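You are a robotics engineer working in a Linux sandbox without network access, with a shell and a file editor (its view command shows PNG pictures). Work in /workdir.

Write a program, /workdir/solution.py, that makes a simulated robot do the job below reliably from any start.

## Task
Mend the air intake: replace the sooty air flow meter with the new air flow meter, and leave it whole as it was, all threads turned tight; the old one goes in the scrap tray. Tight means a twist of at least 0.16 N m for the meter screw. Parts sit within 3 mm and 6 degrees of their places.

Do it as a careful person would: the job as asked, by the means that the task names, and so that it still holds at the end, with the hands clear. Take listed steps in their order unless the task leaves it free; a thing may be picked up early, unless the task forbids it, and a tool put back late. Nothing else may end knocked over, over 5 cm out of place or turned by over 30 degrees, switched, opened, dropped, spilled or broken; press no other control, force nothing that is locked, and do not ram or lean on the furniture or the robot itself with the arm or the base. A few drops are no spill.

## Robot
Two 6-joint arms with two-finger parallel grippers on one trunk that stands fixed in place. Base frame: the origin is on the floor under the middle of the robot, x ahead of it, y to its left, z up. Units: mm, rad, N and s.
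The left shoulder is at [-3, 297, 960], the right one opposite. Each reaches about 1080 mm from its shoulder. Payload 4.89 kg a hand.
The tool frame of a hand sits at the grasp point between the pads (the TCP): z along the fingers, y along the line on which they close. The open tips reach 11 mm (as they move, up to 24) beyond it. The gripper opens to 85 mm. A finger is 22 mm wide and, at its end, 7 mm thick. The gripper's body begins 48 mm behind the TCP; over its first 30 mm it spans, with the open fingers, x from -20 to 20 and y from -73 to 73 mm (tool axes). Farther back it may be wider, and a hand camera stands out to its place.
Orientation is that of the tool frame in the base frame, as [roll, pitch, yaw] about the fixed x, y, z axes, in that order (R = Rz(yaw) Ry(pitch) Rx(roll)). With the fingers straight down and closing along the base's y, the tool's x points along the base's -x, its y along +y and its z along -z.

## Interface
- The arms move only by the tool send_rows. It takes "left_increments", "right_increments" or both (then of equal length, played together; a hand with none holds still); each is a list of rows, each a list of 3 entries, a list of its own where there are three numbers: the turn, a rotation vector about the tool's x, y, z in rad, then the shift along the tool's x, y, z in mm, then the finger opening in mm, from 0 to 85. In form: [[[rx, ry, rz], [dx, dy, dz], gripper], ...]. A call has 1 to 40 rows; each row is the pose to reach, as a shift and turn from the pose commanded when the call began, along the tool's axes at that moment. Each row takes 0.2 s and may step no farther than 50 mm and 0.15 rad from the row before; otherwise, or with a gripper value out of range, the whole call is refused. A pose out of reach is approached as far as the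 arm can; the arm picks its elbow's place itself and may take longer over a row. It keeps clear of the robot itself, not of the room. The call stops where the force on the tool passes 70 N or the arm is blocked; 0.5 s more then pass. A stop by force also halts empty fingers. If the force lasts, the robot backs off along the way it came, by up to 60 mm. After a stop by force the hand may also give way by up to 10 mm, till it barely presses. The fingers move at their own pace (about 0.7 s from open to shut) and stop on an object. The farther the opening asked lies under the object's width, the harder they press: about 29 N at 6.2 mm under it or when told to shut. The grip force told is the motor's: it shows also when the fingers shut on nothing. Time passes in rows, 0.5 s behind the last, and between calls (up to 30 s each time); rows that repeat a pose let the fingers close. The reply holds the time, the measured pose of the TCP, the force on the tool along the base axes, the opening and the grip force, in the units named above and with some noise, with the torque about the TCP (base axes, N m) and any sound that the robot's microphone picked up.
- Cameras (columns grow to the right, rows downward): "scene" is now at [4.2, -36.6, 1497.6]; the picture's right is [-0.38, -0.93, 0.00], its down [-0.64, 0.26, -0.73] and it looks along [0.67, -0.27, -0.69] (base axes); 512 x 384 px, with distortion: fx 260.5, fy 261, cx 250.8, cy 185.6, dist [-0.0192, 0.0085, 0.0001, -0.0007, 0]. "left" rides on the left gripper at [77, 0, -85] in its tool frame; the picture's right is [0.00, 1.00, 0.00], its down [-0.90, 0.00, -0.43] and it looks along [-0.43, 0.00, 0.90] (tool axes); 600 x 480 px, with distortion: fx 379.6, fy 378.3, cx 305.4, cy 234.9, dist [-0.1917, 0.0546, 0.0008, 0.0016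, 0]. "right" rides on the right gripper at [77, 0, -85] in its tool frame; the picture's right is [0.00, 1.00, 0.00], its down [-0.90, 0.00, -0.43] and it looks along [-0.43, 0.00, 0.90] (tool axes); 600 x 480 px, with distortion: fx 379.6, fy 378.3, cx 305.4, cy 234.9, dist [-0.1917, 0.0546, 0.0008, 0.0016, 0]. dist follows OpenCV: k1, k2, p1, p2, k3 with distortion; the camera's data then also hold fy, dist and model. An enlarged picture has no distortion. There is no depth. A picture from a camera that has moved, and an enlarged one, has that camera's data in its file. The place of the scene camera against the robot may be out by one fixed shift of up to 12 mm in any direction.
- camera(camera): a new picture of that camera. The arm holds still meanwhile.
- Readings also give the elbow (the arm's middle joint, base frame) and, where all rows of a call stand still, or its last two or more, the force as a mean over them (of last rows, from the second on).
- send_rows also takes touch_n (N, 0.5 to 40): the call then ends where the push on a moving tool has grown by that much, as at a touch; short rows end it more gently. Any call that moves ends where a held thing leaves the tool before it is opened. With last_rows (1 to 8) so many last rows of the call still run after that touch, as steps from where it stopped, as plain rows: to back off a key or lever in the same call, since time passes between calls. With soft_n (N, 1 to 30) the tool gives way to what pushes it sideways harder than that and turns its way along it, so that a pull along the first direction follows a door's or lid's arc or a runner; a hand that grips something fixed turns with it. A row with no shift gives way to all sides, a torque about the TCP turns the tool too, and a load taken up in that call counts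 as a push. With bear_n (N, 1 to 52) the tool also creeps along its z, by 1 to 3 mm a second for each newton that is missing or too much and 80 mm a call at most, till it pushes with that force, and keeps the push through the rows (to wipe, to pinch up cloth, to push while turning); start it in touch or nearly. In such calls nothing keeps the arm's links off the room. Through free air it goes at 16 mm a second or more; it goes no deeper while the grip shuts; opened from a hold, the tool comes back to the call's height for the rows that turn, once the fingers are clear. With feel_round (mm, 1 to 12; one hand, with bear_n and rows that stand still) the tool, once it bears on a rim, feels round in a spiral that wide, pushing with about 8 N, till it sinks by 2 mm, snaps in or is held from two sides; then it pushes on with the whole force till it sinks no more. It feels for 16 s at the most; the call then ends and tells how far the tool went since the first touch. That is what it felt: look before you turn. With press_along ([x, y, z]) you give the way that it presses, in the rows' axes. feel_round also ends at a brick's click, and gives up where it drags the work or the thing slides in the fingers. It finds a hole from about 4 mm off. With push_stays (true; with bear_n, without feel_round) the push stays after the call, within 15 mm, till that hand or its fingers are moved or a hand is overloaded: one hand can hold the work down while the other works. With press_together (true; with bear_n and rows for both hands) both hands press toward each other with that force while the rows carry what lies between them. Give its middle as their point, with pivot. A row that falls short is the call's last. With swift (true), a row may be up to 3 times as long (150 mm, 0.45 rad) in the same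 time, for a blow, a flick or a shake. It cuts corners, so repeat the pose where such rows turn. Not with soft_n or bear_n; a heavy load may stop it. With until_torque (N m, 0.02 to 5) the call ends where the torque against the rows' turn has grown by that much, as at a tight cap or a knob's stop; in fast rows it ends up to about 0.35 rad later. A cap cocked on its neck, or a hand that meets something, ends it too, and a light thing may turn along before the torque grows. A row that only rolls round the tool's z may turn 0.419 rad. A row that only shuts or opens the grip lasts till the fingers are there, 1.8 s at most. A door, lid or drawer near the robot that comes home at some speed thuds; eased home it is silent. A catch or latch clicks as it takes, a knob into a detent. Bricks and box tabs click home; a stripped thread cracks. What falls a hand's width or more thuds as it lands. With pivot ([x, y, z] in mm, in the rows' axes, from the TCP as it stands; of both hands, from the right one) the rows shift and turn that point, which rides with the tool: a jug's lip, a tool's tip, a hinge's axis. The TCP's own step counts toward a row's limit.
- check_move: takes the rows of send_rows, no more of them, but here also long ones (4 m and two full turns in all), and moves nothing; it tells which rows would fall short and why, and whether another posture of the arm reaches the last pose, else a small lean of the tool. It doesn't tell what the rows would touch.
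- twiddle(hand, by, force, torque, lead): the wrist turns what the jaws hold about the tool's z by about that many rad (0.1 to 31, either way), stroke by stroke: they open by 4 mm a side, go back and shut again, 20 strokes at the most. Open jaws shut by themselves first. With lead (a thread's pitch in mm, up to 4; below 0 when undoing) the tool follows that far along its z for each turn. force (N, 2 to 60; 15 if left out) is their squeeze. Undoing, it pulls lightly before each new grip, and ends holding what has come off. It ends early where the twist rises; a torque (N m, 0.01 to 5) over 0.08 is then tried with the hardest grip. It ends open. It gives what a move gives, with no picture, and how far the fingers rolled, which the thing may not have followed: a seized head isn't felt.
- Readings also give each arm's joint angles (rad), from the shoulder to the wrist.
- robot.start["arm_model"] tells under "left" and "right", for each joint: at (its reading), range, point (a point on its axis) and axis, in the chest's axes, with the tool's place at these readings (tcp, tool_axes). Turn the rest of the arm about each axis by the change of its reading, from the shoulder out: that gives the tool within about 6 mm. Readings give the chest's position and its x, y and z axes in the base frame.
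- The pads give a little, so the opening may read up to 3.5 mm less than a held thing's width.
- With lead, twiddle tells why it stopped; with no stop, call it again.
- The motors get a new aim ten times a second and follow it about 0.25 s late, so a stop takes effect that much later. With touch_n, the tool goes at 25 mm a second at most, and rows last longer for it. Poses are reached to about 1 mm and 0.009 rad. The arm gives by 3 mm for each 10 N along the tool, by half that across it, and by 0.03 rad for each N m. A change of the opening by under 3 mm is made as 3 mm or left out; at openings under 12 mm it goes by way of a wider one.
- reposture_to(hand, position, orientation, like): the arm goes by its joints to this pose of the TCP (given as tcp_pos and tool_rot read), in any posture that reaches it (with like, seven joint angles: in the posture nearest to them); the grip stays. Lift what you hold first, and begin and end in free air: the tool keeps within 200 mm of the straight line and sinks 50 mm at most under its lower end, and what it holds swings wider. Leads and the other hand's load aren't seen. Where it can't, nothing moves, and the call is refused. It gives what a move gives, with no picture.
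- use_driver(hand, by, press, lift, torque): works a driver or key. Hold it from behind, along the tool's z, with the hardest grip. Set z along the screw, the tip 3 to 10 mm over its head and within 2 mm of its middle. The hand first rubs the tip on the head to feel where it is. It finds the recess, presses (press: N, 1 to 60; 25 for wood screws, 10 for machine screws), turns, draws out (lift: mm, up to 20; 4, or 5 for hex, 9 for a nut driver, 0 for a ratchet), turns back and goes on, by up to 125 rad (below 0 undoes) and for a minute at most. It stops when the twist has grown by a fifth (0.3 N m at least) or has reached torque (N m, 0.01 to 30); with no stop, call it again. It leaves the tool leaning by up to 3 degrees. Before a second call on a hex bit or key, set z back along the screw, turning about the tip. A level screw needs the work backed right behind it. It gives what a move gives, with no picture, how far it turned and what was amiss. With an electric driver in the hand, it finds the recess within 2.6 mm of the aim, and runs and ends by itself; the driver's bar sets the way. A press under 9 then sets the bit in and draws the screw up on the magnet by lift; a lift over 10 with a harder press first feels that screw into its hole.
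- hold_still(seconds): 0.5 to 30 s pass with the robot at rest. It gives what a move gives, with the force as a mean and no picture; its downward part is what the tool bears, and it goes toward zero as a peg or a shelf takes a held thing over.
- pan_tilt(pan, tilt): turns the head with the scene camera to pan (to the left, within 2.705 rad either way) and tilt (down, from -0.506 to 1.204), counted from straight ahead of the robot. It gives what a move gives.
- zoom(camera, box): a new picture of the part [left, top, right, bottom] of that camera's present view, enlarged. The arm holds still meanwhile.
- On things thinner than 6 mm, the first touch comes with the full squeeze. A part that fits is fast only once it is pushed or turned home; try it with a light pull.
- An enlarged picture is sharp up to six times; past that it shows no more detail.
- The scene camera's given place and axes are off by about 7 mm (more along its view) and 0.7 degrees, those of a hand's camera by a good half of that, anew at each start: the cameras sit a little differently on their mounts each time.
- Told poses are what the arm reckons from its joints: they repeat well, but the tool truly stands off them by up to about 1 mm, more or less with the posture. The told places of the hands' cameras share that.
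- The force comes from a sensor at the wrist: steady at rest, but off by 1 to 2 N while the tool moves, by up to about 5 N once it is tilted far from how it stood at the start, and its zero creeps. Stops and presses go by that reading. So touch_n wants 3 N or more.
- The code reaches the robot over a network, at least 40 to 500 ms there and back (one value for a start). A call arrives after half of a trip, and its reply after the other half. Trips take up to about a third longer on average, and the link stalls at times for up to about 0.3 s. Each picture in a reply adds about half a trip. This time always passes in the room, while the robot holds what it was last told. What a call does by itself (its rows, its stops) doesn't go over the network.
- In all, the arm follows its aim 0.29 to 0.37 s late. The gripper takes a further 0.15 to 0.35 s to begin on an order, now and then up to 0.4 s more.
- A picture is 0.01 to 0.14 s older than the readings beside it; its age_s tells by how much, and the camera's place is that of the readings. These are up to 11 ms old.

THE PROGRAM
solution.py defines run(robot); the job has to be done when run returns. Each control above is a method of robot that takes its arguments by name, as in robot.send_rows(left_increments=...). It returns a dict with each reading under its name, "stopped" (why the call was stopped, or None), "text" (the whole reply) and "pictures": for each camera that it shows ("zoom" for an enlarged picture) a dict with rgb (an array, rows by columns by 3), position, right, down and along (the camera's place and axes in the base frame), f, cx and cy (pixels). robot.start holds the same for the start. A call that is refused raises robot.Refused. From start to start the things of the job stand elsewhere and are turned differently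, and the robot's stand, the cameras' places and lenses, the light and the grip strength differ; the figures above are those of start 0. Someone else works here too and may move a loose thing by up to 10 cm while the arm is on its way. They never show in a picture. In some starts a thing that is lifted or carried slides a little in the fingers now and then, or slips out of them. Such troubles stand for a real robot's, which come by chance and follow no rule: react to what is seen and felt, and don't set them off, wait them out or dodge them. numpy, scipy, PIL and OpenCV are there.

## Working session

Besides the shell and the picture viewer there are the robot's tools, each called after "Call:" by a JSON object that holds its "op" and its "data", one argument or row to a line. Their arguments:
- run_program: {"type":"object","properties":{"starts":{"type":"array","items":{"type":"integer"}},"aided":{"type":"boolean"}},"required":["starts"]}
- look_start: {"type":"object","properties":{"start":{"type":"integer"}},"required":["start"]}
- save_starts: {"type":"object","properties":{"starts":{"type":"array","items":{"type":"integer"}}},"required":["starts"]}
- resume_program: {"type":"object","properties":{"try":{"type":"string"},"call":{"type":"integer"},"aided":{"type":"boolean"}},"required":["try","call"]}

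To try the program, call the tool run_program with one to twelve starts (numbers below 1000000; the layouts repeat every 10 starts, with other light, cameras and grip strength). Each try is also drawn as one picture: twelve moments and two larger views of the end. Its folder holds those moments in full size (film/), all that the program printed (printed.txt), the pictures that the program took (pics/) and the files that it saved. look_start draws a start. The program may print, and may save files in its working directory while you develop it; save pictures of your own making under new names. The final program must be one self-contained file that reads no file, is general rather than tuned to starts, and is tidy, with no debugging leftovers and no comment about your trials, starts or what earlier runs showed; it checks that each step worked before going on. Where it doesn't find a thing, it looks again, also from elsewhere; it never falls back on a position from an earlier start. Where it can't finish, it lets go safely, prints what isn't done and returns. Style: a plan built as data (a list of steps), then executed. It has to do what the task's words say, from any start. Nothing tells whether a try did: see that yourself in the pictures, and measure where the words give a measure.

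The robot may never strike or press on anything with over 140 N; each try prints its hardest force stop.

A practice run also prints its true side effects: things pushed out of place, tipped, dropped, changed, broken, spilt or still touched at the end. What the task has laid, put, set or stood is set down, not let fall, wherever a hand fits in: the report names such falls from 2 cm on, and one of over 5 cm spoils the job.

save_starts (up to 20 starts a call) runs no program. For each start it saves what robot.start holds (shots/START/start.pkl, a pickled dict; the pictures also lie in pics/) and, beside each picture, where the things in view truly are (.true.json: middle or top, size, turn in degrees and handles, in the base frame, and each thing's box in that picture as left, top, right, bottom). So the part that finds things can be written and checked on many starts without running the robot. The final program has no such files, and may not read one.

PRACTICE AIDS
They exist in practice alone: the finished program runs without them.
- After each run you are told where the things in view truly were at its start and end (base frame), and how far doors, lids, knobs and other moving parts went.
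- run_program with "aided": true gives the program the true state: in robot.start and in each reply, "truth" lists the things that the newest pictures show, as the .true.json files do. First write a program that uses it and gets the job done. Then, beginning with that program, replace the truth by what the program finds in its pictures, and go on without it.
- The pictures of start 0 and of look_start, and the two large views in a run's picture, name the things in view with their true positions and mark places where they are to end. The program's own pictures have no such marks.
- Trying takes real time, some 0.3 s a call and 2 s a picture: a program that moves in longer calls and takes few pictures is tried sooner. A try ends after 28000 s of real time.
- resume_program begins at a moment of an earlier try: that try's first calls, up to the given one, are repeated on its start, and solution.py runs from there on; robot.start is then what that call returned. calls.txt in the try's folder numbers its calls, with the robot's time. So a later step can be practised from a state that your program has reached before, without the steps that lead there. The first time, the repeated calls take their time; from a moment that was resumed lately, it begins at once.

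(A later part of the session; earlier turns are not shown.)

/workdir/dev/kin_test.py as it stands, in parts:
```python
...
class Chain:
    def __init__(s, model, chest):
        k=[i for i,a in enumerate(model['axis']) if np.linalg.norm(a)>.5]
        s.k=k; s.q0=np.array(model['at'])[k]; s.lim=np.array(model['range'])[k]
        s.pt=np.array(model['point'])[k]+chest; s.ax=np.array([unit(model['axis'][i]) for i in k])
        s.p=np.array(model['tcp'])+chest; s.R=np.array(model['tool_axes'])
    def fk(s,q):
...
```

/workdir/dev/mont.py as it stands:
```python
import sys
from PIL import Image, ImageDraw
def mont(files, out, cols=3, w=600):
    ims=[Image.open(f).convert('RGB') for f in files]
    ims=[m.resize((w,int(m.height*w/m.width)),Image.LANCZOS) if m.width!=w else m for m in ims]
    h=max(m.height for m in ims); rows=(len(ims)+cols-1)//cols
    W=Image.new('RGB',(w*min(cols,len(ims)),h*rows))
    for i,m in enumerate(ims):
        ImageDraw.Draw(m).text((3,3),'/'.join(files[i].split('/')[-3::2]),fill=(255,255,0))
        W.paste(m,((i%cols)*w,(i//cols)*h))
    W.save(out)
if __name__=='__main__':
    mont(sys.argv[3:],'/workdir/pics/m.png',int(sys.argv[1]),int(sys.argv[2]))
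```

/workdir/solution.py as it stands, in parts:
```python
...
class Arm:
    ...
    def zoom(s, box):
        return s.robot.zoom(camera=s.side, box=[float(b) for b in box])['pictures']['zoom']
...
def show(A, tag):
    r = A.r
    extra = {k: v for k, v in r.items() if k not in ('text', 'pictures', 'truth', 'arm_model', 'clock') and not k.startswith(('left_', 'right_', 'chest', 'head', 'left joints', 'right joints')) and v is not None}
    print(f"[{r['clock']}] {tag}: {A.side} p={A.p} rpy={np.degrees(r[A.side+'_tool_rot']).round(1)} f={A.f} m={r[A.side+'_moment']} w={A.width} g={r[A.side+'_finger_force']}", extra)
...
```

```bash
cd /workdir/runs/; cat $(ls -d * | tail -1)/printed.txt | grep -v "822.0, -294" | cut -c1-200
```

```text
cmd (0, 0, 0) (0, 0, 0) 1 -> moved [-0.   0.   0.1] [0. 0. 0.]
cmd (0, 0, 0) (0, 0, 0) 1 -> moved [0. 0. 0.] [0. 0. 0.]
cmd (0, 0, 0) (0, 0, 0) 1 -> moved [0. 0. 0.] [0. 0. 0.]
cmd (0.1, 0, 0) (0, 0, 0) 1 -> moved [0. 0. 0.] [0. 0. 0.]
cmd (0.1, 0, 0) (0, 0, 0) 1 -> moved [0. 0. 0.] [0. 0. 0.]
cmd (0.2, 0, 0) (0, 0, 0) 1 -> moved [0. 0. 0.] [0. 0. 0.]
cmd (0.2, 0, 0) (0, 0, 0) 1 -> moved [0. 0. 0.] [0. 0. 0.]
cmd (0.3, 0, 0) (0, 0, 0) 1 -> moved [0. 0. 0.] [0. 0. 0.]
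cmd (-0.3, 0, 0) (0, 0, 0) 1 -> moved [0. 0. 0.] [0. 0. 0.]
cmd (0.5, 0, 0) (0, 0, 0) 1 -> moved [ 0.87 -0.22  0.2 ] [0. 0. 0.]
cmd (-0.5, 0, 0) (0, 0, 0) 1 -> moved [-0.59  0.38 -0.4 ] [0. 0. 0.]
cmd (1, 0, 0) (0, 0, 0) 1 -> moved [ 1.23 -0.41  0.3 ] [0. 0. 0.]
cmd (-1, 0, 0) (0, 0, 0) 1 -> moved [-1.3   0.33 -0.6 ] [0. 0. 0.]
cmd (2, 0, 0) (0, 0, 0) 1 -> moved [2.04 0.21 0.3 ] [0. 0. 0.]
cmd (-2, 0, 0) (0, 0, 0) 1 -> moved [-2.23 -0.58  0.4 ] [0. 0. 0.]
cmd (5, 0, 0) (0, 0, 0) 1 -> moved [ 4.72  0.4  -0.19] [0. 0. 0.]
cmd (-5, 0, 0) (0, 0, 0) 1 -> moved [-4.49  0.33 -0.01] [0. 0. 0.]
cmd (0, 0.3, 0) (0, 0, 0) 3 -> moved [-0.08  0.07 -0.  ] [0. 0. 0.]
cmd (0, -0.3, 0) (0, 0, 0) 3 -> moved [0. 0. 0.] [0. 0. 0.]
cmd (0, 0.3, 0) (0, 0, 0) 3 -> moved [0. 0. 0.] [0. 0. 0.]
cmd (0, -0.3, 0) (0, 0, 0) 3 -> moved [0. 0. 0.] [0. 0. 0.]
cmd (0, 0, 0) (0.002, 0, 0) 1 -> moved [0. 0. 0.] [0. 0. 0.]
cmd (0, 0, 0) (-0.002, 0, 0) 1 -> moved [0. 0. 0.] [0. 0. 0.]
cmd (0, 0, 0) (0.01, 0, 0) 1 -> moved [-0.09  0.21  0.3 ] [ 0.012  0.003 -0.   ]
cmd (0, 0, 0) (-0.01, 0, 0) 1 -> moved [ 0.08 -0.21  0.1 ] [-0.012 -0.003  0.   ]
cmd (0, 0.3, 0) (0, 0, 0) 1 -> moved [ 0.07  0.08 -0.  ] [0. 0. 0.]
cmd (0, -0.3, 0) (0, 0, 0) 1 -> moved [0. 0. 0.] [0. 0. 0.]
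cmd (0, 0.3, 0) (0, 0, 0) 1 -> moved [-0.07 -0.08  0.  ] [0. 0. 0.]
cmd (0, -0.3, 0) (0, 0, 0) 1 -> moved [ 0.07  0.08 -0.  ] [0. 0. 0.]
[-0.012  0.693  0.     1.037  1.733  1.569 -2.436]
[ 0.016  0.682  0.     1.063  1.747  1.569 -3.06 ]
[542.5] bear: right p=[ 810.7 -271.1  975.5] rpy=[179.6  -0.5  -3.3] f=[-0.3  0.  -0.1] m=[-0.03, -0.06, 0.0] w=26.9 g=39.5 {}
[543.7] turned: right p=[ 810.7 -271.1  975.3] rpy=[179.6  -0.5  -3.3] f=[-0.2  0.1 -0.3] m=[-0.03, -0.06, 0.0] w=26.9 g=39.4 {'right hand out of reach, approached as far as the arm can': 'row 1 (row 
[548.1] back: right p=[ 811.2 -271.4  977.8] rpy=[179.6   0.3  85.1] f=[ 0.3  1.1 -0.2] m=[-0.15, 0.06, 0.01] w=26.9 g=39.8 {}
real 7.918306589126587
   truth {'name': 'meter screw', 'centre': [799.0, -248.0, 839.0], 'size': [9.0, 9.0, 15.0], 'yaw': 61.0, 'tilt': 0, 'foot_top_z': [832.0, 847.0]}
[549.9] bear: right p=[ 811.5 -271.4  973.3] rpy=[179.6   0.3  84.7] f=[-0.4  0.3  0.6] m=[-0.04, -0.04, 0.0] w=26.9 g=39.2 {}
[554.0] turned: right p=[ 812.1 -271.8  956.8] rpy=[179.8  -0.4  -4.8] f=[-0.6  0.2  7.8] m=[-0.04, -0.08, -0.01] w=26.9 g=39.5 {}
[558.4] back: right p=[ 811.6 -271.7  956.8] rpy=[179.8   0.3  83.2] f=[-0.3  0.2  2. ] m=[-0.04, -0.01, 0.01] w=26.9 g=40.4 {}
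real 12.343708038330078
   truth {'name': 'meter screw', 'centre': [799.0, -248.0, 839.0], 'size': [9.0, 9.0, 15.0], 'yaw': 61.0, 'tilt': 0, 'foot_top_z': [832.0, 847.0]}
[560.2] bear: right p=[ 811.6 -271.7  956.8] rpy=[179.8   0.3  83.3] f=[-0.7  0.1  5.2] m=[-0.02, -0.03, 0.01] w=26.9 g=39.8 {}
[564.4] turned: right p=[ 811.5 -271.1  956.8] rpy=[179.4  -0.6  -6.9] f=[-0.1 -0.1  9. ] m=[-0.03, -0.1, -0.02] w=26.9 g=40.2 {}
[568.7] back: right p=[ 811.3 -271.6  956.8] rpy=[179.6   0.4  81.6] f=[-0.3  0.   1.5] m=[-0.01, -0.06, -0.02] w=26.9 g=40.2 {}
real 11.607177257537842
   truth {'name': 'meter screw', 'centre': [799.0, -248.0, 839.0], 'size': [9.0, 9.0, 15.0], 'yaw': 61.0, 'tilt': 0, 'foot_top_z': [832.0, 847.0]}
[570.6] bear: right p=[ 811.3 -271.5  956.8] rpy=[179.5   0.4  81.6] f=[-0.5  0.2  4.7] m=[-0.07, -0.03, -0.02] w=26.9 g=39.9 {}
[574.7] turned: right p=[ 811.8 -271.6  956.8] rpy=[179.8  -0.2  -8.6] f=[-1.5  0.4  6.5] m=[0.04, -0.09, -0.02] w=26.9 g=39.7 {}
[579.0] back: right p=[ 811.5 -271.4  956.8] rpy=[179.6   0.3  79.9] f=[-0.3 -0.4  0.9] m=[0.04, -0.08, 0.0] w=26.9 g=40.3 {}
real 12.384732723236084
   truth {'name': 'meter screw', 'centre': [799.0, -248.0, 839.0], 'size': [9.0, 9.0, 15.0], 'yaw': 61.0, 'tilt': 0, 'foot_top_z': [832.0, 847.0]}
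[580.9] bear: right p=[ 811.4 -271.4  956.8] rpy=[179.6   0.3  80. ] f=[-0.5 -0.3  4.1] m=[0.01, -0.01, 0.0] w=26.9 g=39.8 {}
[585.1] turned: right p=[ 811.9 -271.9  956.9] rpy=[179.9  -0.3 -10.4] f=[-0.4  0.3  6.4] m=[-0.01, -0.01, 0.0] w=26.9 g=40.0 {}
[589.4] back: right p=[ 811.9 -271.7  956.9] rpy=[179.7   0.3  78.2] f=[0.3 0.3 0.6] m=[-0.07, 0.01, -0.04] w=26.9 g=39.6 {}
real 15.30382490158081
   truth {'name': 'meter screw', 'centre': [799.0, -248.0, 839.0], 'size': [9.0, 9.0, 15.0], 'yaw': 61.0, 'tilt': 0, 'foot_top_z': [832.0, 847.0]}
[591.2] bear: right p=[ 811.8 -271.7  956.9] rpy=[179.7   0.3  78.2] f=[-0.1  0.5  4.2] m=[-0.08, 0.06, -0.03] w=26.9 g=40.0 {}
[595.5] turned: right p=[ 811.8 -272.   956.9] rpy=[-180.    -0.3  -12. ] f=[-0.3  0.5  7.8] m=[0.0, -0.01, 0.0] w=26.9 g=39.7 {}
[599.8] back: right p=[ 811.5 -272.1  956.9] rpy=[179.8   0.2  76.4] f=[-0.3 -0.1  3. ] m=[0.01, 0.01, 0.0] w=26.9 g=39.9 {}
real 13.46268892288208
   truth {'name': 'meter screw', 'centre': [799.0, -248.0, 839.0], 'size': [9.0, 9.0, 15.0], 'yaw': 61.0, 'tilt': 0, 'foot_top_z': [832.0, 847.0]}
[601.6] bear: right p=[ 811.4 -272.   956.9] rpy=[179.8   0.2  76.4] f=[-0.7 -0.1  5.3] m=[0.0, -0.05, 0.0] w=26.9 g=39.6 {}
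[605.9] turned: right p=[ 811.8 -271.7  956.9] rpy=[179.8  -0.2 -13.7] f=[-1.2  0.   7. ] m=[0.0, 0.02, -0.02] w=26.9 g=39.8 {}
[610.4] back: right p=[ 811.4 -271.4  956.7] rpy=[179.6   0.3  74.6] f=[-0.7 -0.1  1.6] m=[-0.01, -0.07, -0.01] w=26.9 g=39.8 {}
real 14.87946629524231
   truth {'name': 'meter screw', 'centre': [799.0, -248.0, 839.0], 'size': [9.0, 9.0, 15.0], 'yaw': 61.0, 'tilt': 0, 'foot_top_z': [832.0, 847.0]}
```

```bash
cd /workdir/dev; cat > p10_arm.py <<'EOF'


# ---------------------------------------------------------------- geometry

UP = np.array([0.0, 0.0, 1.0])
CAMERA_AT = np.array([77.0, 0.0, -85.0])
CAMERA_LEAN = math.atan2(0.4296, 0.9031)


class Trouble(Exception):
    """A step did not work out."""


class Slipped(Trouble):
    """The thing in the fingers has left them."""


def unit(v):
    v = np.asarray(v, float)
    return v / np.linalg.norm(v)


def turn(vector):
    return Rotation.from_rotvec(vector).as_matrix()


def turn_of(matrix):
    return Rotation.from_matrix(matrix).as_rotvec()


def rz(angle):
    return turn([0.0, 0.0, angle])


def heading(yaw):
    return np.array([math.cos(yaw), math.sin(yaw), 0.0])


def yaw_of(v):
    return math.atan2(v[1], v[0])


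def wrap(angle, period=2 * math.pi):
    return (angle + period / 2) % period - period / 2


def flat(v):
    return np.array([v[0], v[1], 0.0])


def at_height(p, z):
    return np.array([p[0], p[1], z])


def facing(yaw, lean=0.0):
    """Tool axes with the fingers down, leaning towards yaw, and the camera behind them."""
    return rz(yaw + math.pi) @ np.diag([1.0, -1.0, -1.0]) @ turn([0.0, -lean, 0.0])


def finger_reach(width):
    """How far the finger tips stand beyond the TCP at this opening."""
    return 24.0 - 57.15 + math.sqrt(57.15 ** 2 - (width / 2 - 6.5) ** 2)


class Chain:
    """Kinematics of one arm, from the model that the robot gives."""

    def __init__(self, model, chest, axes):
        self.used = [i for i, a in enumerate(model["axis"]) if np.linalg.norm(a) > 0.5]
        self.zero = np.array(model["at"])[self.used]
        self.range = np.array(model["range"])[self.used]
        self.points = np.array(model["point"])[self.used] @ axes + chest
        self.axes = np.array([unit(model["axis"][i]) for i in self.used]) @ axes
        self.tcp = np.array(model["tcp"]) @ axes + chest
        self.tool = Rotation.from_matrix(axes.T @ np.array(model["tool_axes"]).T).as_matrix()

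    def forward(self, q):
        turns = turn(self.axes * (q - self.zero)[:, None])
        R, t, points, axes = np.eye(3), np.zeros(3), [], []
        for point, axis, step in zip(self.points, self.axes, turns):
            points.append(R @ point + t)
            axes.append(R @ axis)
            t = t + R @ (point - step @ point)
            R = R @ step
        return R @ self.tcp + t, R @ self.tool, np.array(points), np.array(axes)

    def solve(self, p, R, q):
        """Joint angles near q for a pose, or None. The last joint is left unbounded."""
        low, high = self.range[:, 0].copy(), self.range[:, 1].copy()
        low[2], low[5], high[5] = 0.12, -20.0, 20.0
        q = np.clip(q, low, high)
        for _ in range(40):
            here, axes_now, points, axes = self.forward(q)
            miss = np.r_[p - here, 300 * turn_of(R @ axes_now.T)]
            if np.linalg.norm(miss) < 0.3:
                return q
            J = np.c_[np.cross(axes, here - points), 300 * axes].T
            step = np.linalg.solve(J.T @ J + 25 * np.eye(6), J.T @ miss)
            q = np.clip(q + step * min(1.0, 0.4 / np.abs(step).max()), low, high)
        return None

    def posture(self, p, R):
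        """Joint angles for a pose in the usual elbow-up posture, or None if out of reach."""
        q = self.solve(p, R, self.zero)
        if q is None:
            return None
        q[5] = wrap(q[5])
        inside = np.all(q > self.range[:, 0] + 0.06) and np.all(q < self.range[:, 1] - 0.06)
        return q if inside else None


# ---------------------------------------------------------------- one arm

class Arm:
    """One arm with its gripper: moves in base coordinates and keeps the newest readings."""

    def __init__(self, robot, side):
        self.robot, self.side = robot, side
        start = robot.start
        self.chain = Chain(start["arm_model"][side], np.array(start["chest position"], float),
                           np.array(start["chest axes"], float))
        self.base = flat(self.chain.points[0])
        self.read(start)
        self.opening = min(85.0, self.width)
        self.forget_aim()

    def read(self, reply):
        self.reply = reply
        self.p = np.array(reply[self.side + "_tcp_pos"], float)
        self.R = Rotation.from_euler("xyz", reply[self.side + "_tool_rot"]).as_matrix()
        self.force = np.array(reply[self.side + "_contact_force"], float)
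        self.moment = np.array(reply[self.side + "_moment"], float)
        self.width = float(reply[self.side + "_width"])
        self.q = np.array(reply[self.side + "_joint angles"], float)[self.chain.used]
        return reply

    def forget_aim(self):
        """The commanded pose is unknown after a stop: take the measured one for it."""
        self.aim_p, self.aim_R, self.seen = self.p.copy(), self.R.copy(), 1

    def call(self, name, **arguments):
        reply = self.read(getattr(self.robot, name)(**arguments))
        self.forget_aim()
        return reply

    def send(self, rows, **options):
        """Play rows of (turn, shift) in the tool's axes. Each call lands a little off its aim,
        so the commanded pose is tracked as a running mean of the landings."""
        p, R = self.aim_p + self.aim_R @ rows[-1][1], self.aim_R @ turn(rows[-1][0])
        seen = self.seen
        rows = [[[float(x) for x in r], [float(x) for x in d], self.opening] for r, d in rows]
        reply = self.call("send_rows", **{self.side + "_increments": rows}, **options)
        off, twist = self.p - p, turn_of(R.T @ self.R)
        if not reply["stopped"] and not options.get("bear_n") and np.linalg.norm(off) < 1.6 \
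                and np.linalg.norm(twist) < 0.025:
            self.seen = min(seen + 1, 4)
            self.aim_p, self.aim_R = p + off / self.seen, R @ turn(twist / self.seen)
        return reply

    def path(self, p, R, step, pace):
        """Poses along a straight line, rolled the way round that the last joint allows."""
        z = self.aim_R.T @ R[:, 2]
        swing = np.cross([0.0, 0.0, 1.0], z)
        swing *= math.atan2(np.linalg.norm(swing), z[2]) / max(np.linalg.norm(swing), 1e-9)
        roll = turn_of((self.aim_R @ turn(swing)).T @ R)[2]

        def pose(s):
            return self.aim_p + s * (p - self.aim_p), self.aim_R @ turn(s * swing) @ rz(s * roll)

        q = self.q
        for s in (0.25, 0.5, 0.75, 1.0):
            solved = self.chain.solve(*pose(s), q)
            q = q if solved is None else solved
        if abs(q[5]) > math.pi:
            roll -= math.copysign(2 * math.pi, q[5]) * math.copysign(1.0, self.chain.forward(q)[3][5] @ R[:, 2])
        n = max(np.linalg.norm(p - self.aim_p) / step, math.hypot(np.linalg.norm(swing), roll) / pace)
        n = max(1, math.ceil(n))
        return [pose(k / n) for k in range(1, n + 1)]

    def move(self, p=None, R=None, step=45.0, pace=0.14, opening=None, **options):
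        """Go along a straight line to a pose; returns why it stopped, or None."""
        p = self.aim_p if p is None else np.asarray(p, float)
        R = self.aim_R if R is None else R
        if opening is not None:
            self.opening = float(opening)
        poses = self.path(p, R, step, pace)
        while poses:
            part, poses = poses[:40], poses[40:]
            rows = [(turn_of(self.aim_R.T @ b), self.aim_R.T @ (a - self.aim_p)) for a, b in part]
            stopped = self.send(rows, **options)["stopped"]
            if stopped:
                return stopped
        return None

    def go(self, p=None, R=None, **options):
        """A move through free air, which has to arrive."""
        p = self.aim_p if p is None else np.asarray(p, float)
        R = self.aim_R if R is None else R
        for _ in range(2):
            stopped = self.move(p, R, **options)
            if stopped:
                raise Trouble(f"the {self.side} arm was stopped: {stopped}")
            if np.linalg.norm(self.p - p) < 3.0 and np.linalg.norm(turn_of(self.R.T @ R)) < 0.03:
                return
        raise Trouble(f"the {self.side} arm does not reach {np.round(p)}")

    def rise(self, height, **options):
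        self.go(self.aim_p + height * UP, **options)

    def grip(self, opening):
        self.opening = float(opening)
        self.send([(np.zeros(3), np.zeros(3))])
        return self.width

    def rest(self, seconds=0.5):
        """The mean force while the robot stands still."""
        self.read(self.robot.hold_still(seconds=seconds))
        return self.force
EOF
cat > p00_head.py <<'EOF'
"""Replace the sooty air flow meter of the air intake with the new one."""
import math

import cv2
import numpy as np
from scipy import ndimage
from scipy.optimize import least_squares
from scipy.spatial.transform import Rotation
EOF
cat > xtra.py <<'EOF'

import pickle, time
rad = math.radians
np.set_printoptions(suppress=True, precision=2)
def show(A, tag):
    r = A.reply
    extra = {k[:30]: v for k, v in r.items() if k not in ('text', 'pictures', 'truth', 'arm_model', 'clock') and not k.startswith(('left_', 'right_', 'chest', 'head', 'left joints', 'right joints')) and v is not None}
    print(f"[{r['clock']}] {tag}: {A.side[0]} p={A.p} q7={A.q[5]:.2f} f={A.force} m={A.moment} w={A.width}", extra or '')
def aimz(A, target, half):
    CA = np.array([-0.4296, 0, 0.9031])
    c = A.p + A.R @ CAMERA_AT
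    d = A.R.T @ (np.array(target) - c)
    x = d[1] / (d @ CA); y = d @ np.array([-0.9031, 0, -0.4296]) / (d @ CA)
    k = 1 - .1917 * (x * x + y * y) + .0546 * (x * x + y * y) ** 2
    u, v = 305 + 380 * x * k, 235 + 380 * y * k; h = 380 * half / (d @ CA)
    return A.robot.zoom(camera=A.side, box=[float(b) for b in [max(0, u - h), max(0, v - h * .8), min(600, u + h), min(480, v + h * .8)]])['pictures']['zoom']
def tell(robot, cam, *names):
    for t in robot.camera(camera=cam).get('truth', []):
        if t['name'] in names and 'centre' in t: print('   truth', t['name'], t['centre'], t['yaw'], t['tilt'], t['foot_top_z'])
def patch_start(robot):
    if 'arm_model' not in robot.start:
        robot.start['arm_model'] = ARM_MODEL
EOF
python3 - <<'EOF'
import pickle
d=pickle.load(open('/workdir/shots/5/start.pkl','rb'))
open('/workdir/dev/xtra.py','a').write('ARM_MODEL = '+repr(d['arm_model'])+'\n')
import numpy as np
d0=pickle.load(open('/workdir/shots/0/start.pkl','rb'))
print(d0['arm_model']['right']['tool_axes'])
EOF
cat > e8.py <<'EOF'
def run(robot):
    print('arm_model' in robot.start); patch_start(robot)
    L, R = Arm(robot, 'left'), Arm(robot, 'right'); R.opening = 0.
    print('fk', R.chain.forward(R.q)[0] - R.p, turn_of(R.chain.forward(R.q)[1].T @ R.R), 'sign', R.chain.forward(R.q)[3][5] @ R.R[:, 2])
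    S = [799, -247.7]
    Rv = facing(yaw_of(-R.R[:, 0])) @ rz(2.3 - R.q[5])
    R.go([S[0], S[1], 975], Rv); show(R, 'over')
    goal = np.array([S[0], S[1], 847 + 104.4 + 2]); R.go(goal, Rv, step=10)
    z = lambda a, dz: (np.array([0, 0, a]), np.array([0, 0, dz]))
    A = 1.5 * np.pi
    for k in range(8):
        t = time.time()
        R.send([z(0, 0)] * 2, bear_n=6); show(R, 'bear')
        R.send([z(-a, 0) for a in np.linspace(0, A, 13)[1:]] + [z(-A, 0)] * 2, bear_n=8); show(R, 'turned')
        R.send([z(0.0, -8), z(.0, -8)] + [z(a, -8) for a in np.linspace(0.0, A, 13)[1:]] + [z(A, -8), z(A, -3)]); show(R, 'back')
        for t in robot.camera(camera='right')['truth']:
            if t['name'] == 'meter screw' and t['centre'][0] < 810: print('      ', t['yaw'], t['foot_top_z'])
EOF
cat p00_head.py p10_arm.py xtra.py e8.py > ../solution.py
```

```text
[[-1.0, -0.0004, -0.0005], [-0.0004, 1.0, -0.0002], [0.0005, -0.0002, -1.0]]
```

Call:
{"op": "resume_program", "data": {
  "try": "runs/008_start5",
  "call": 81,
  "aided": true
}}

```text
start 5: the program ran to its end; ended at 591 s after 34 calls; force stops 0; side effects: meter driver is still touched; picture: runs/010_start5/film.png
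truly, at the start (base frame, mm): new air flow meter middle [517.0, -116.0, 757.0], turned -26.0 degrees; meter screw middle [799.0, -248.0, 837.0], turned -45.0 degrees; meter screw middle [822.0, -294.0, 837.0], turned -45.0 degrees; sooty air flow meter middle [816.0, -265.0, 822.0], turned -45.0 degrees; scrap tray top [902.0, -478.0, 744.0], turned -45.0 degrees; meter stand middle [626.0, -110.0, 765.0], turned -45.0 degrees
truly, at the end (base frame, mm): new air flow meter middle [517.0, -116.0, 757.0], turned -26.0 degrees; meter screw middle [799.0, -247.0, 842.0], turned 48.0 degrees; meter screw middle [822.0, -294.0, 842.0], turned -41.0 degrees; sooty air flow meter middle [816.0, -265.0, 822.0], turned -45.0 degrees; scrap tray top [902.0, -478.0, 744.0], turned -45.0 degrees; green screwdriver middle [798.0, -247.0, 910.0], turned -132.0 degrees; meter stand middle [626.0, -110.0, 765.0], turned -45.0 degrees; leaflet middle [1043.0, -117.0, 873.0], turned -47.0 degrees; tool stand middle [1001.0, -384.0, 770.0], turned -27.0 degrees; scrap tray middle [902.0, -478.0, 752.0], turned -45.0 degrees

[515.3] turned: r p=[ 799.2 -248.2  948.2] q7=-2.35 f=[-1.7 -0.9  8.4] m=[-0.16  0.04 -0.02] w=26.9 
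[519.4] back: r p=[ 798.7 -247.7  948.4] q7=2.36 f=[-0.2  0.5  2.9] m=[-0.12  0.   -0.02] w=26.9 
       -43.0 [832.0, 848.0]
[521.3] bear: r p=[ 798.6 -247.6  948.4] q7=2.36 f=[-0.3  0.3  5.6] m=[-0.1   0.01 -0.02] w=26.9 
[525.5] turned: r p=[ 798.6 -247.5  948.9] q7=-2.35 f=[-1.2 -0.1  7.3] m=[-0.3   0.05 -0.01] w=26.9 
[529.6] back: r p=[ 798.8 -247.8  948.9] q7=2.36 f=[0.  0.3 1.9] m=[-0.09 -0.1  -0.02] w=26.9 
       -136.0 [833.0, 848.0]
[531.4] bear: r p=[ 798.9 -247.7  948.9] q7=2.36 f=[-0.5  0.2  5.5] m=[-0.1  -0.06  0.  ] w=26.9 
[535.8] turned: r p=[ 799.  -248.1  949.6] q7=-2.35 f=[-0.3 -1.3  8.2] m=[-0.17 -0.03 -0.01] w=26.9 
[540.0] back: r p=[ 798.8 -248.3  949.6] q7=2.36 f=[-0.7  0.1  3. ] m=[-0.05 -0.05 -0.03] w=26.9 
       134.0 [833.0, 849.0]
[541.8] bear: r p=[ 798.8 -248.2  949.6] q7=2.36 f=[-1.   0.   5.2] m=[-0.05 -0.03 -0.04] w=26.9 
[546.0] turned: r p=[ 798.8 -248.1  950.2] q7=-2.35 f=[-1.4 -0.8  7.1] m=[-0.13  0.02  0.01] w=26.9 
[550.1] back: r p=[ 799.2 -247.7  950.2] q7=2.36 f=[-0.5  0.1  2.2] m=[-0.02 -0.07 -0.01] w=26.9 
       44.0 [834.0, 849.0]
[551.9] bear: r p=[ 799.2 -247.6  950.2] q7=2.36 f=[-1.1  0.6  4.7] m=[-0.09 -0.08 -0.01] w=26.9 
[556.0] turned: r p=[ 798.7 -248.6  950.8] q7=-2.35 f=[-1.1 -0.4  6.9] m=[-0.08  0.01 -0.01] w=26.9 
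[560.1] back: r p=[ 798.9 -248.1  950.8] q7=2.36 f=[-0.3  0.   1.2] m=[-0.03 -0.03 -0.02] w=26.9 
       -46.0 [835.0, 850.0]
[562.0] bear: r p=[ 798.9 -248.1  950.8] q7=2.36 f=[-0.7 -0.1  4.7] m=[-0.01  0.02 -0.01] w=26.9 
[566.1] turned: r p=[ 798.9 -248.2  950.8] q7=-2.35 f=[-1.6 -0.3  8.3] m=[-0.07  0.03  0.01] w=26.9 
[570.2] back: r p=[ 798.3 -247.8  950.7] q7=2.36 f=[-0.6 -0.1  1.7] m=[ 0.   -0.06 -0.01] w=26.9 
       -133.0 [835.0, 850.0]
[572.1] bear: r p=[ 798.4 -247.4  950.7] q7=2.36 f=[-1.  -0.8  4.7] m=[-0.01 -0.03 -0.01] w=26.9 
[576.3] turned: r p=[ 799.  -247.8  950.8] q7=-2.35 f=[-0.7 -0.2  8.4] m=[-0.07  0.11 -0.01] w=26.9 
[580.5] back: r p=[ 798.3 -248.   950.9] q7=2.36 f=[-0.3 -0.3  1.4] m=[ 0.04 -0.01 -0.02] w=26.9 
       139.0 [835.0, 850.0]
[582.4] bear: r p=[ 798.2 -248.   950.9] q7=2.36 f=[-0.4 -0.3  4.6] m=[ 0.01  0.02 -0.02] w=26.9 
[586.5] turned: r p=[ 799.  -248.   950.7] q7=-2.35 f=[-1.1 -0.9  9.1] m=[-0.11  0.06 -0.02] w=26.9 
[590.7] back: r p=[ 798.4 -247.2  950.8] q7=2.36 f=[-0.3 -0.3  1.6] m=[-0.02  0.01 -0.01] w=26.9 
       48.0 [835.0, 850.0]
```

```bash
cd /workdir/runs/; head -18 $(ls -d * | tail -1)/printed.txt | cut -c1-200
```

```text
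True
fk [-0.63  0.89 -0.37] [0. 0. 0.] sign 0.9999994272269555
[508.2] over: r p=[ 798.4 -247.   974.6] q7=2.37 f=[-0.6  0.   0.3] m=[ 0.02 -0.11  0.01] w=26.9 
[511.1] bear: r p=[ 798.3 -247.3  949.2] q7=2.37 f=[-0.5  0.3  0.3] m=[-0.05 -0.06  0.  ] w=26.9 
[515.3] turned: r p=[ 799.2 -248.2  948.2] q7=-2.35 f=[-1.7 -0.9  8.4] m=[-0.16  0.04 -0.02] w=26.9 
[519.4] back: r p=[ 798.7 -247.7  948.4] q7=2.36 f=[-0.2  0.5  2.9] m=[-0.12  0.   -0.02] w=26.9 
       -43.0 [832.0, 848.0]
[521.3] bear: r p=[ 798.6 -247.6  948.4] q7=2.36 f=[-0.3  0.3  5.6] m=[-0.1   0.01 -0.02] w=26.9 
[525.5] turned: r p=[ 798.6 -247.5  948.9] q7=-2.35 f=[-1.2 -0.1  7.3] m=[-0.3   0.05 -0.01] w=26.9 
[529.6] back: r p=[ 798.8 -247.8  948.9] q7=2.36 f=[0.  0.3 1.9] m=[-0.09 -0.1  -0.02] w=26.9 
       -136.0 [833.0, 848.0]
[531.4] bear: r p=[ 798.9 -247.7  948.9] q7=2.36 f=[-0.5  0.2  5.5] m=[-0.1  -0.06  0.  ] w=26.9 
[535.8] turned: r p=[ 799.  -248.1  949.6] q7=-2.35 f=[-0.3 -1.3  8.2] m=[-0.17 -0.03 -0.01] w=26.9 
[540.0] back: r p=[ 798.8 -248.3  949.6] q7=2.36 f=[-0.7  0.1  3. ] m=[-0.05 -0.05 -0.03] w=26.9 
       134.0 [833.0, 849.0]
[541.8] bear: r p=[ 798.8 -248.2  949.6] q7=2.36 f=[-1.   0.   5.2] m=[-0.05 -0.03 -0.04] w=26.9 
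[546.0] turned: r p=[ 798.8 -248.1  950.2] q7=-2.35 f=[-1.4 -0.8  7.1] m=[-0.13  0.02  0.01] w=26.9 
[550.1] back: r p=[ 799.2 -247.7  950.2] q7=2.36 f=[-0.5  0.1  2.2] m=[-0.02 -0.07 -0.01] w=26.9 
```

```bash
cd /workdir/dev; cat > e9.py <<'EOF'
def run(robot):
    L, R = Arm(robot, 'left'), Arm(robot, 'right'); R.opening = 0.
    R.rise(40, step=10)
    H = np.array([485., 31, 845])   # tip
    Rl = facing(rad(-45), rad(65))
    G = H + [0, 0, 37] - 8 * Rl[:, 2]
    L.go(G - 90 * heading(rad(-45)) + [0, 0, 100], facing(rad(-45), 0), opening=30)
    L.go(G - 90 * heading(rad(-45)), Rl); show(L, 'wait'); print(L.q)
    R.go(H + [0, 0, 170], facing(rad(45))); R.go(H + [0, 0, 104]); robot.camera(camera='left')
    L.go(G, step=20); L.grip(0); show(L, 'shut'); R.grip(45); show(R, 'open'); R.rise(70); robot.camera(camera='left')
    M = np.array([810.5, -270.7, 835]); my = heading(rad(45))
    Rm = facing(rad(-45))
    R.go(M + 8.25 * my + [0, 0, 130], Rm, opening=60); aimz(R, M + [0, 0, 10], 45)
    R.go(M + 8.25 * my + [0, 0, 4 + 22], step=10); show(R, 'at')
    R.grip(0); show(R, 'grip'); robot.camera(camera='right')
    for k in range(6):
        R.move(R.aim_p + [0, 0, 2], step=1); show(R, 'pull')
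    R.rise(55, step=5); show(R, 'out'); aimz(R, R.p - [0, 0, 45], 45); tell(robot, 'right', 'meter screw', 'sooty air flow meter')
    R.rise(20); R.go(R.aim_p + [-40, 40, 0]); aimz(R, M, 40)
    hole = np.array([626, -110, 790]) + 35 * my
    R.go(hole + 8.25 * my + [0, 0, 26 + 44 + 15]); aimz(R, hole + [0, 0, 10], 45); robot.camera(camera='left')
EOF
cat p00_head.py p10_arm.py xtra.py e9.py > ../solution.py
```

```text
(no output)
```

Call:
{"op": "resume_program", "data": {
  "try": "runs/010_start5",
  "call": 115,
  "aided": true
}}

```text
start 5: the program crashed; ended at 596 s after 3 calls; force stops 0; side effects: meter driver is still touched; picture: runs/011_start5/film.png
truly, at the start (base frame, mm): new air flow meter middle [517.0, -116.0, 757.0], turned -26.0 degrees; meter screw middle [799.0, -248.0, 837.0], turned -45.0 degrees; meter screw middle [822.0, -294.0, 837.0], turned -45.0 degrees; sooty air flow meter middle [816.0, -265.0, 822.0], turned -45.0 degrees; scrap tray top [902.0, -478.0, 744.0], turned -45.0 degrees; meter stand middle [626.0, -110.0, 765.0], turned -45.0 degrees
truly, at the end (base frame, mm): new air flow meter middle [517.0, -116.0, 757.0], turned -26.0 degrees; meter screw middle [799.0, -247.0, 842.0], turned 47.0 degrees; meter screw middle [822.0, -294.0, 842.0], turned -41.0 degrees; sooty air flow meter middle [816.0, -265.0, 822.0], turned -45.0 degrees; scrap tray top [902.0, -478.0, 744.0], turned -45.0 degrees; green screwdriver middle [799.0, -247.0, 949.0], turned -132.0 degrees; meter stand middle [626.0, -110.0, 765.0], turned -45.0 degrees; leaflet middle [1043.0, -117.0, 873.0], turned -47.0 degrees; tool stand middle [1001.0, -384.0, 770.0], turned -27.0 degrees; scrap tray middle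 [902.0, -478.0, 752.0], turned -45.0 degrees
Traceback (most recent call last):
  File "solution.py", line 256, in run
    L.go(G - 90 * heading(rad(-45)) + [0, 0, 100], facing(rad(-45), 0), opening=30)
    ~~~~^^^^^^^^^^^^^^^^^^^^^^^^^^^^^^^^^^^^^^^^^^^^^^^^^^^^^^^^^^^^^^^^^^^^^^^^^^^
  File "solution.py", line 213, in go
    raise Trouble(f"the {self.side} arm does not reach {np.round(p)}")
<run_path>.Trouble: the left arm does not reach [416. 100. 985.]
```

```bash
cd /workdir/runs/; cd $(ls -d * | tail -1); head -5 printed.txt | cut -c1-200; cd pics; python3 /workdir/dev/mont.py 4 450 $(ls *.png | tail -9)
```

```text
Traceback (most recent call last):
```

View /workdir/pics/m.png

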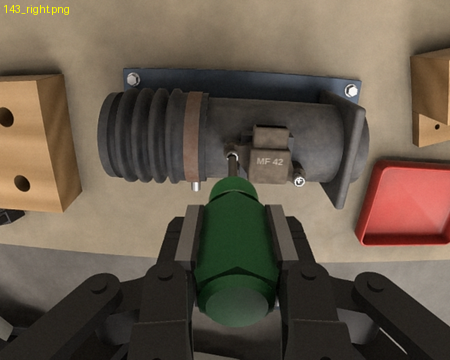

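```bash
cd /workdir/dev; python3 - <<'EOF'
s=open('e9.py').read()
s=s.replace("    L.go(G - 90 * heading(rad(-45)) + [0, 0, 100], facing(rad(-45), 0), opening=30)\n",
"""    P = G - 90 * heading(rad(-45)) + [0, 0, 100]; q = L.chain.posture(P, facing(rad(-45))); print(q, L.q)
    L.call('reposture_to', hand='left', position=P.tolist(), orientation=Rotation.from_matrix(facing(rad(-45))).as_euler('xyz').tolist(), like=np.insert(q, 2, 0).tolist()); L.opening = 30.
""")
open('e9.py','w').write(s)
EOF
cat p00_head.py p10_arm.py xtra.py e9.py > ../solution.py
```

```text
(no output)
```

Call:
{"op": "resume_program", "data": {
  "try": "runs/010_start5",
  "call": 115,
  "aided": true
}}

```text
start 5: the program ran to its end; ended at 645 s after 32 calls; force stops 0; side effects: meter old is still touched; meter driver is still touched; picture: runs/012_start5/film.png
truly, at the start (base frame, mm): new air flow meter middle [517.0, -116.0, 757.0], turned -26.0 degrees; meter screw middle [799.0, -248.0, 837.0], turned -45.0 degrees; meter screw middle [822.0, -294.0, 837.0], turned -45.0 degrees; sooty air flow meter middle [816.0, -265.0, 822.0], turned -45.0 degrees; scrap tray top [902.0, -478.0, 744.0], turned -45.0 degrees; meter stand middle [626.0, -110.0, 765.0], turned -45.0 degrees
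truly, at the end (base frame, mm): new air flow meter middle [517.0, -116.0, 757.0], turned -26.0 degrees; meter screw middle [638.0, -62.0, 851.0], turned 47.0 degrees; meter screw middle [662.0, -108.0, 851.0], turned -41.0 degrees; sooty air flow meter middle [656.0, -80.0, 836.0], turned -45.0 degrees; green screwdriver middle [485.0, 31.0, 909.0], turned 45.0 degrees; meter stand middle [626.0, -110.0, 765.0], turned -45.0 degrees; leaflet middle [1043.0, -117.0, 873.0], turned -47.0 degrees
[ 0.45  0.    1.98  1.98  1.57 -0.34] [-0.19  0.53  2.79  4.58  0.62  2.88]
[600.7] wait: l p=[415.9 100.1 885.5] q7=-0.31 f=[-0.7 -4.2 -3.5] m=[-0.05 -0.42  0.66] w=30.0 
[ 0.15  0.72  2.7   4.45  1.01 -0.31]
[611.9] shut: l p=[480.1  36.5 885.6] q7=-0.21 f=[ 0.1 -3.6 -3.4] m=[ 0.05 -0.29  0.68] w=5.7 
[613.5] open: r p=[485.6  30.6 949.5] q7=-0.19 f=[0.1 0.1 1.1] m=[-0.01 -0.01  0.  ] w=44.7 
[622.3] at: r p=[ 816.6 -264.5  861.6] q7=0.81 f=[-0.7 -0.1  1.1] m=[ 0.   -0.12  0.  ] w=60.9 
[624.7] grip: r p=[ 816.9 -263.9  862. ] q7=0.81 f=[0.7 2.7 0.8] m=[ 0.17 -0.19 -0.01] w=39.9 
[626.6] pull: r p=[ 816.9 -263.8  862. ] q7=0.81 f=[ 1.5  2.8 -0.9] m=[ 0.05 -0.15 -0.02] w=39.9 
[627.9] pull: r p=[ 816.9 -263.9  862. ] q7=0.81 f=[ 2.   2.9 -4.8] m=[ 0.08 -0.23 -0.01] w=39.9 
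[629.3] pull: r p=[ 817.1 -264.   863.6] q7=0.81 f=[ 2.6  2.6 -6.6] m=[ 0.14 -0.25  0.  ] w=39.9 
[630.6] pull: r p=[ 817.1 -264.1  865.3] q7=0.81 f=[ 3.2  2.5 -6.7] m=[ 0.19 -0.2   0.01] w=39.9 
[632.0] pull: r p=[ 816.9 -264.1  867.4] q7=0.81 f=[ 2.6  2.9 -7.1] m=[ 0.13 -0.28 -0.02] w=39.9 
[633.5] pull: r p=[ 817.  -263.9  869.7] q7=0.81 f=[ 2.8  2.6 -7.1] m=[ 0.2  -0.23 -0.02] w=39.9 
[637.9] out: r p=[ 817.6 -263.5  924.8] q7=0.81 f=[-0.4  0.8  0.2] m=[-0.12 -0.11 -0.01] w=39.9 
   truth meter screw [799.0, -247.0, 900.0] 47.0 1 [892.0, 908.0]
   truth meter screw [823.0, -293.0, 900.0] -41.0 1 [892.0, 908.0]
   truth sooty air flow meter [816.0, -264.0, 885.0] -45.0 0 [853.0, 916.0]
```

```bash
cd /workdir/runs/; cd $(ls -d * | tail -1); head -5 printed.txt | cut -c1-200; cd pics; python3 /workdir/dev/mont.py 4 450 $(ls *.png | tail -9 | grep -v 143_)
```

```text
[ 0.45  0.    1.98  1.98  1.57 -0.34] [-0.19  0.53  2.79  4.58  0.62  2.88]
[600.7] wait: l p=[415.9 100.1 885.5] q7=-0.31 f=[-0.7 -4.2 -3.5] m=[-0.05 -0.42  0.66] w=30.0 
[ 0.15  0.72  2.7   4.45  1.01 -0.31]
[611.9] shut: l p=[480.1  36.5 885.6] q7=-0.21 f=[ 0.1 -3.6 -3.4] m=[ 0.05 -0.29  0.68] w=5.7 
[613.5] open: r p=[485.6  30.6 949.5] q7=-0.19 f=[0.1 0.1 1.1] m=[-0.01 -0.01  0.  ] w=44.7 
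```

View /workdir/pics/m.png

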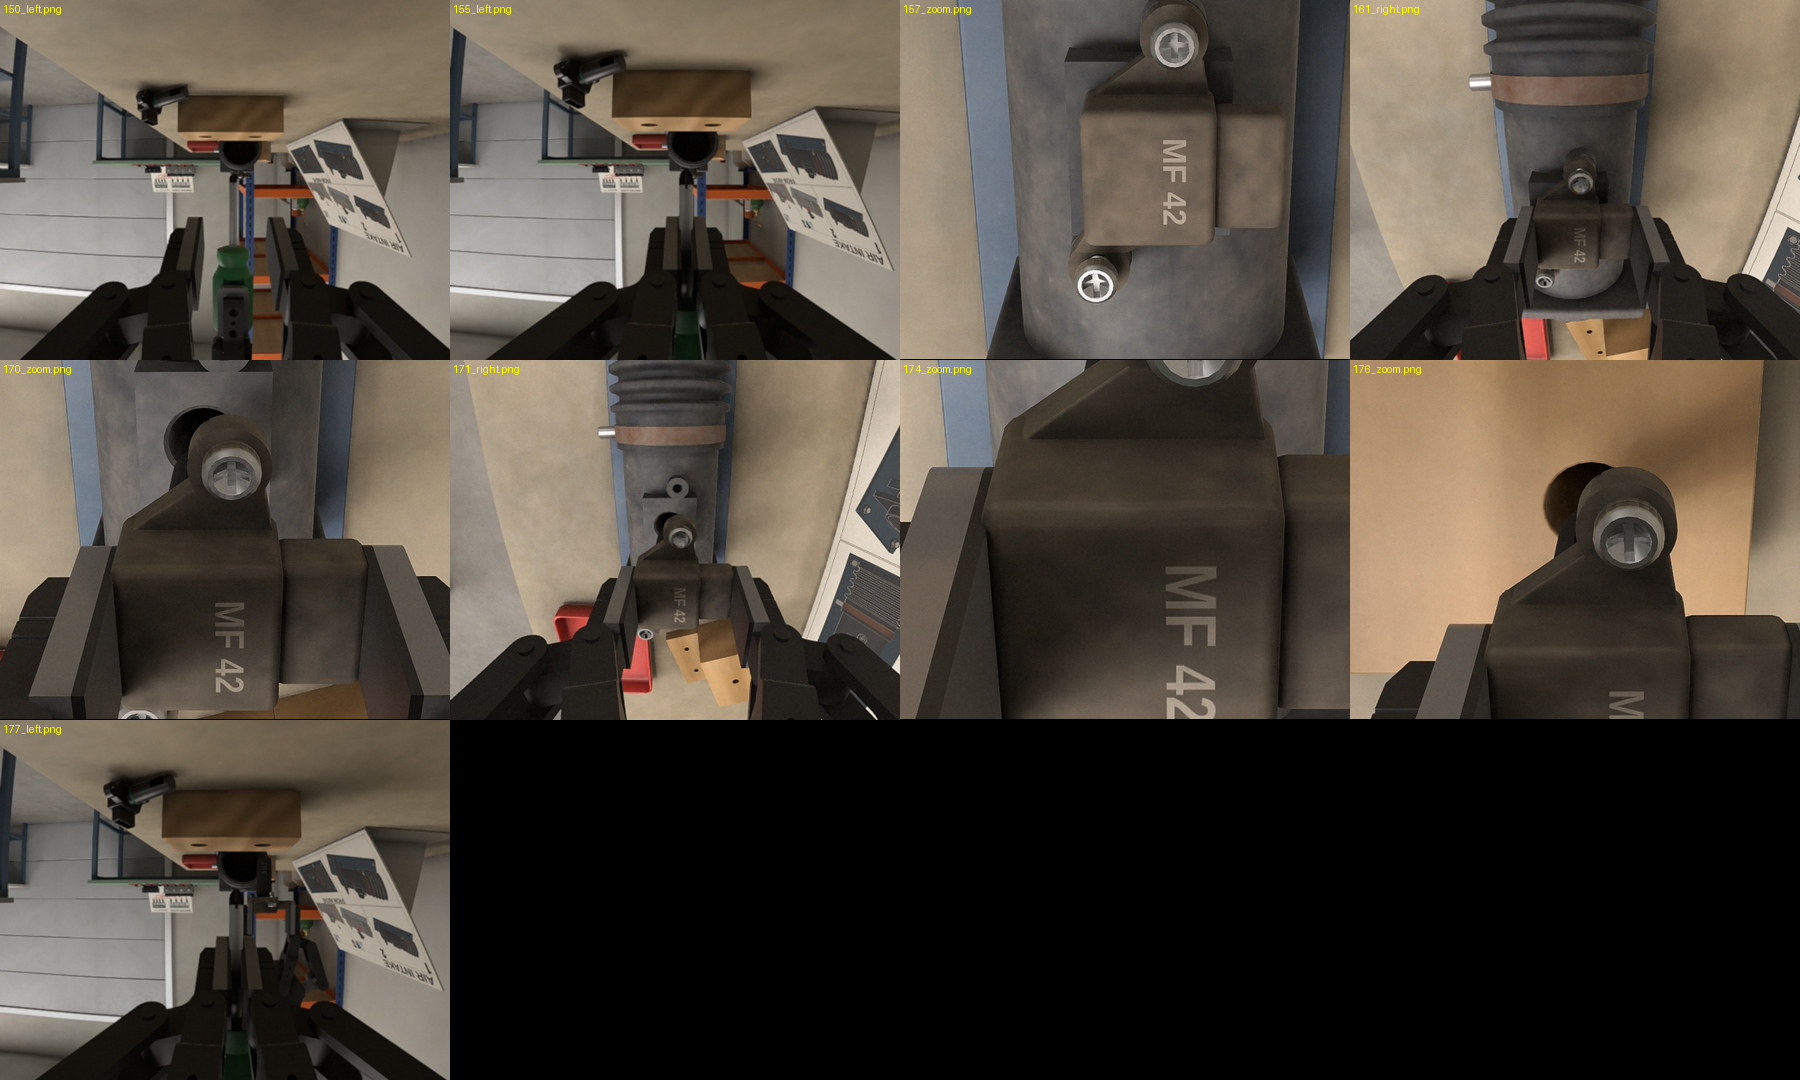

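```bash
cd /workdir/dev; cat > e10.py <<'EOF'
def run(robot):
    L, R = Arm(robot, 'left'), Arm(robot, 'right')
    L.go(L.p + [-150, 200, 30])
    m = [t for t in robot.start['truth'] if t['name'].startswith('sooty')][0]['centre']
    st = [t for t in robot.start['truth'] if t['name'].startswith('meter stand')][0]['centre']
    M = np.array([m[0] - 5.66, m[1] - 5.66, 845]); S = np.array([st[0], st[1], 790.])
    out = {'M': M, 'S': S, 'screws': [], 'holes': [], 'fingers': []}
    for name, C, half in (('screws', M, 42), ('holes', S, 62)):
        for yaw, lean, h, off in [(0, 0, 70, 0), (70, 0, 70, 0), (130, 0, 70, 0), (-70, 0, 70, 0), (-130, 0, 70, 0), (-130, 0, 130, 0), (0, 0, 130, 0), (0, 0, 70, 60), (0, 30, 70, 0), (0, -15, 70, 0)]:
            Rv = facing(rad(yaw), rad(lean))
            p = C - h * Rv[:, 2] - off * Rv[:, 0]
            if R.chain.posture(p, Rv) is None: print('skip', name, yaw, lean); continue
            R.go(p, Rv)
            out[name].append(aimz(R, C, half))
    R.go([520, -60, 900], facing(0))
    for w in (85, 40, 0):
        R.grip(w); out['fingers'].append((R.width, R.p, R.R, aimz(R, R.p + R.R[:, 2] * 12, 30 + w / 2.5)))
    pickle.dump(out, open('cal.pkl', 'wb'))
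EOF
cat p00_head.py p10_arm.py xtra.py e10.py > ../solution.py
```

```text
(no output)
```

Call:
{"op": "run_program", "data": {
  "starts": [5,2,16,4],
  "aided": true
}}

```text
start 5: the program ran to its end; ended at 75 s after 48 calls; force stops 0; side effects: none; picture: runs/013_start5/film.png
truly, at the start (base frame, mm): new air flow meter middle [517.0, -116.0, 757.0], turned -26.0 degrees; meter screw middle [799.0, -248.0, 837.0], turned -45.0 degrees; meter screw middle [822.0, -294.0, 837.0], turned -45.0 degrees; sooty air flow meter middle [816.0, -265.0, 822.0], turned -45.0 degrees; scrap tray top [902.0, -478.0, 744.0], turned -45.0 degrees; meter stand middle [626.0, -110.0, 765.0], turned -45.0 degrees
truly, at the end (base frame, mm): new air flow meter middle [517.0, -116.0, 757.0], turned -26.0 degrees; scrap tray top [902.0, -478.0, 744.0], turned -45.0 degrees; meter stand middle [626.0, -110.0, 765.0], turned -45.0 degrees

start 2: the program ran to its end; ended at 69 s after 42 calls; force stops 0; side effects: none; picture: runs/013_start2/film.png
truly, at the start (base frame, mm): new air flow meter middle [893.0, 51.0, 755.0], turned -134.0 degrees; sooty air flow meter middle [887.0, -194.0, 822.0], turned -45.0 degrees; scrap tray top [966.0, -405.0, 744.0], turned -33.0 degrees; meter stand middle [772.0, 24.0, 765.0], turned -38.0 degrees
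truly, at the end (base frame, mm): new air flow meter middle [893.0, 51.0, 755.0], turned -134.0 degrees; sooty air flow meter middle [887.0, -194.0, 822.0], turned -45.0 degrees; scrap tray top [966.0, -405.0, 744.0], turned -33.0 degrees; meter stand middle [772.0, 24.0, 765.0], turned -38.0 degrees
skip screws 0 0
skip screws 0 -15
skip holes 0 -15

start 16: the program ran to its end; ended at 61 s after 48 calls; force stops 0; side effects: none; picture: runs/013_start16/film.png
truly, at the start (base frame, mm): new air flow meter middle [571.0, -18.0, 757.0], turned -1.0 degrees; meter screw middle [799.0, -248.0, 837.0], turned -45.0 degrees; meter screw middle [822.0, -294.0, 837.0], turned -45.0 degrees; sooty air flow meter middle [816.0, -265.0, 822.0], turned -45.0 degrees; scrap tray top [985.0, -486.0, 744.0], turned -10.0 degrees; meter stand middle [626.0, -110.0, 765.0], turned -45.0 degrees; leaflet middle [911.0, 22.0, 873.0], turned -35.0 degrees
truly, at the end (base frame, mm): new air flow meter middle [571.0, -18.0, 757.0], turned -1.0 degrees; meter screw middle [799.0, -248.0, 837.0], turned -45.0 degrees; sooty air flow meter middle [816.0, -265.0, 822.0], turned -45.0 degrees; meter stand middle [626.0, -110.0, 765.0], turned -45.0 degrees; leaflet middle [911.0, 22.0, 873.0], turned -35.0 degrees

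start 4: the program ran to its end; ended at 65 s after 48 calls; force stops 0; side effects: none; picture: runs/013_start4/film.png
truly, at the start (base frame, mm): new air flow meter middle [706.0, -135.0, 757.0], turned 83.0 degrees; meter screw middle [858.0, -258.0, 837.0], turned -45.0 degrees; sooty air flow meter middle [851.0, -230.0, 822.0], turned -45.0 degrees; scrap tray top [953.0, -499.0, 744.0], turned -49.0 degrees; meter stand middle [661.0, -74.0, 765.0], turned -45.0 degrees; leaflet middle [947.0, 54.0, 873.0], turned -46.0 degrees
truly, at the end (base frame, mm): new air flow meter middle [706.0, -135.0, 757.0], turned 83.0 degrees; scrap tray top [953.0, -499.0, 744.0], turned -49.0 degrees; meter stand middle [661.0, -74.0, 765.0], turned -45.0 degrees; leaflet middle [947.0, 54.0, 873.0], turned -46.0 degrees
```

```bash
cd /workdir/runs/; ls; cd 013_start5/pics; python3 /workdir/dev/mont.py 6 320 $(ls *zoom.png)
```

```text
002_start1
003_start0
004_start1
004_start2
004_start3
004_start4
004_start5
004_start6
004_start7
004_start8
004_start9
005_start5
006_start5
007_start5
008_start5
009_start5
010_start5
011_start5
012_start5
013_start16
013_start2
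013_start4
013_start5
```

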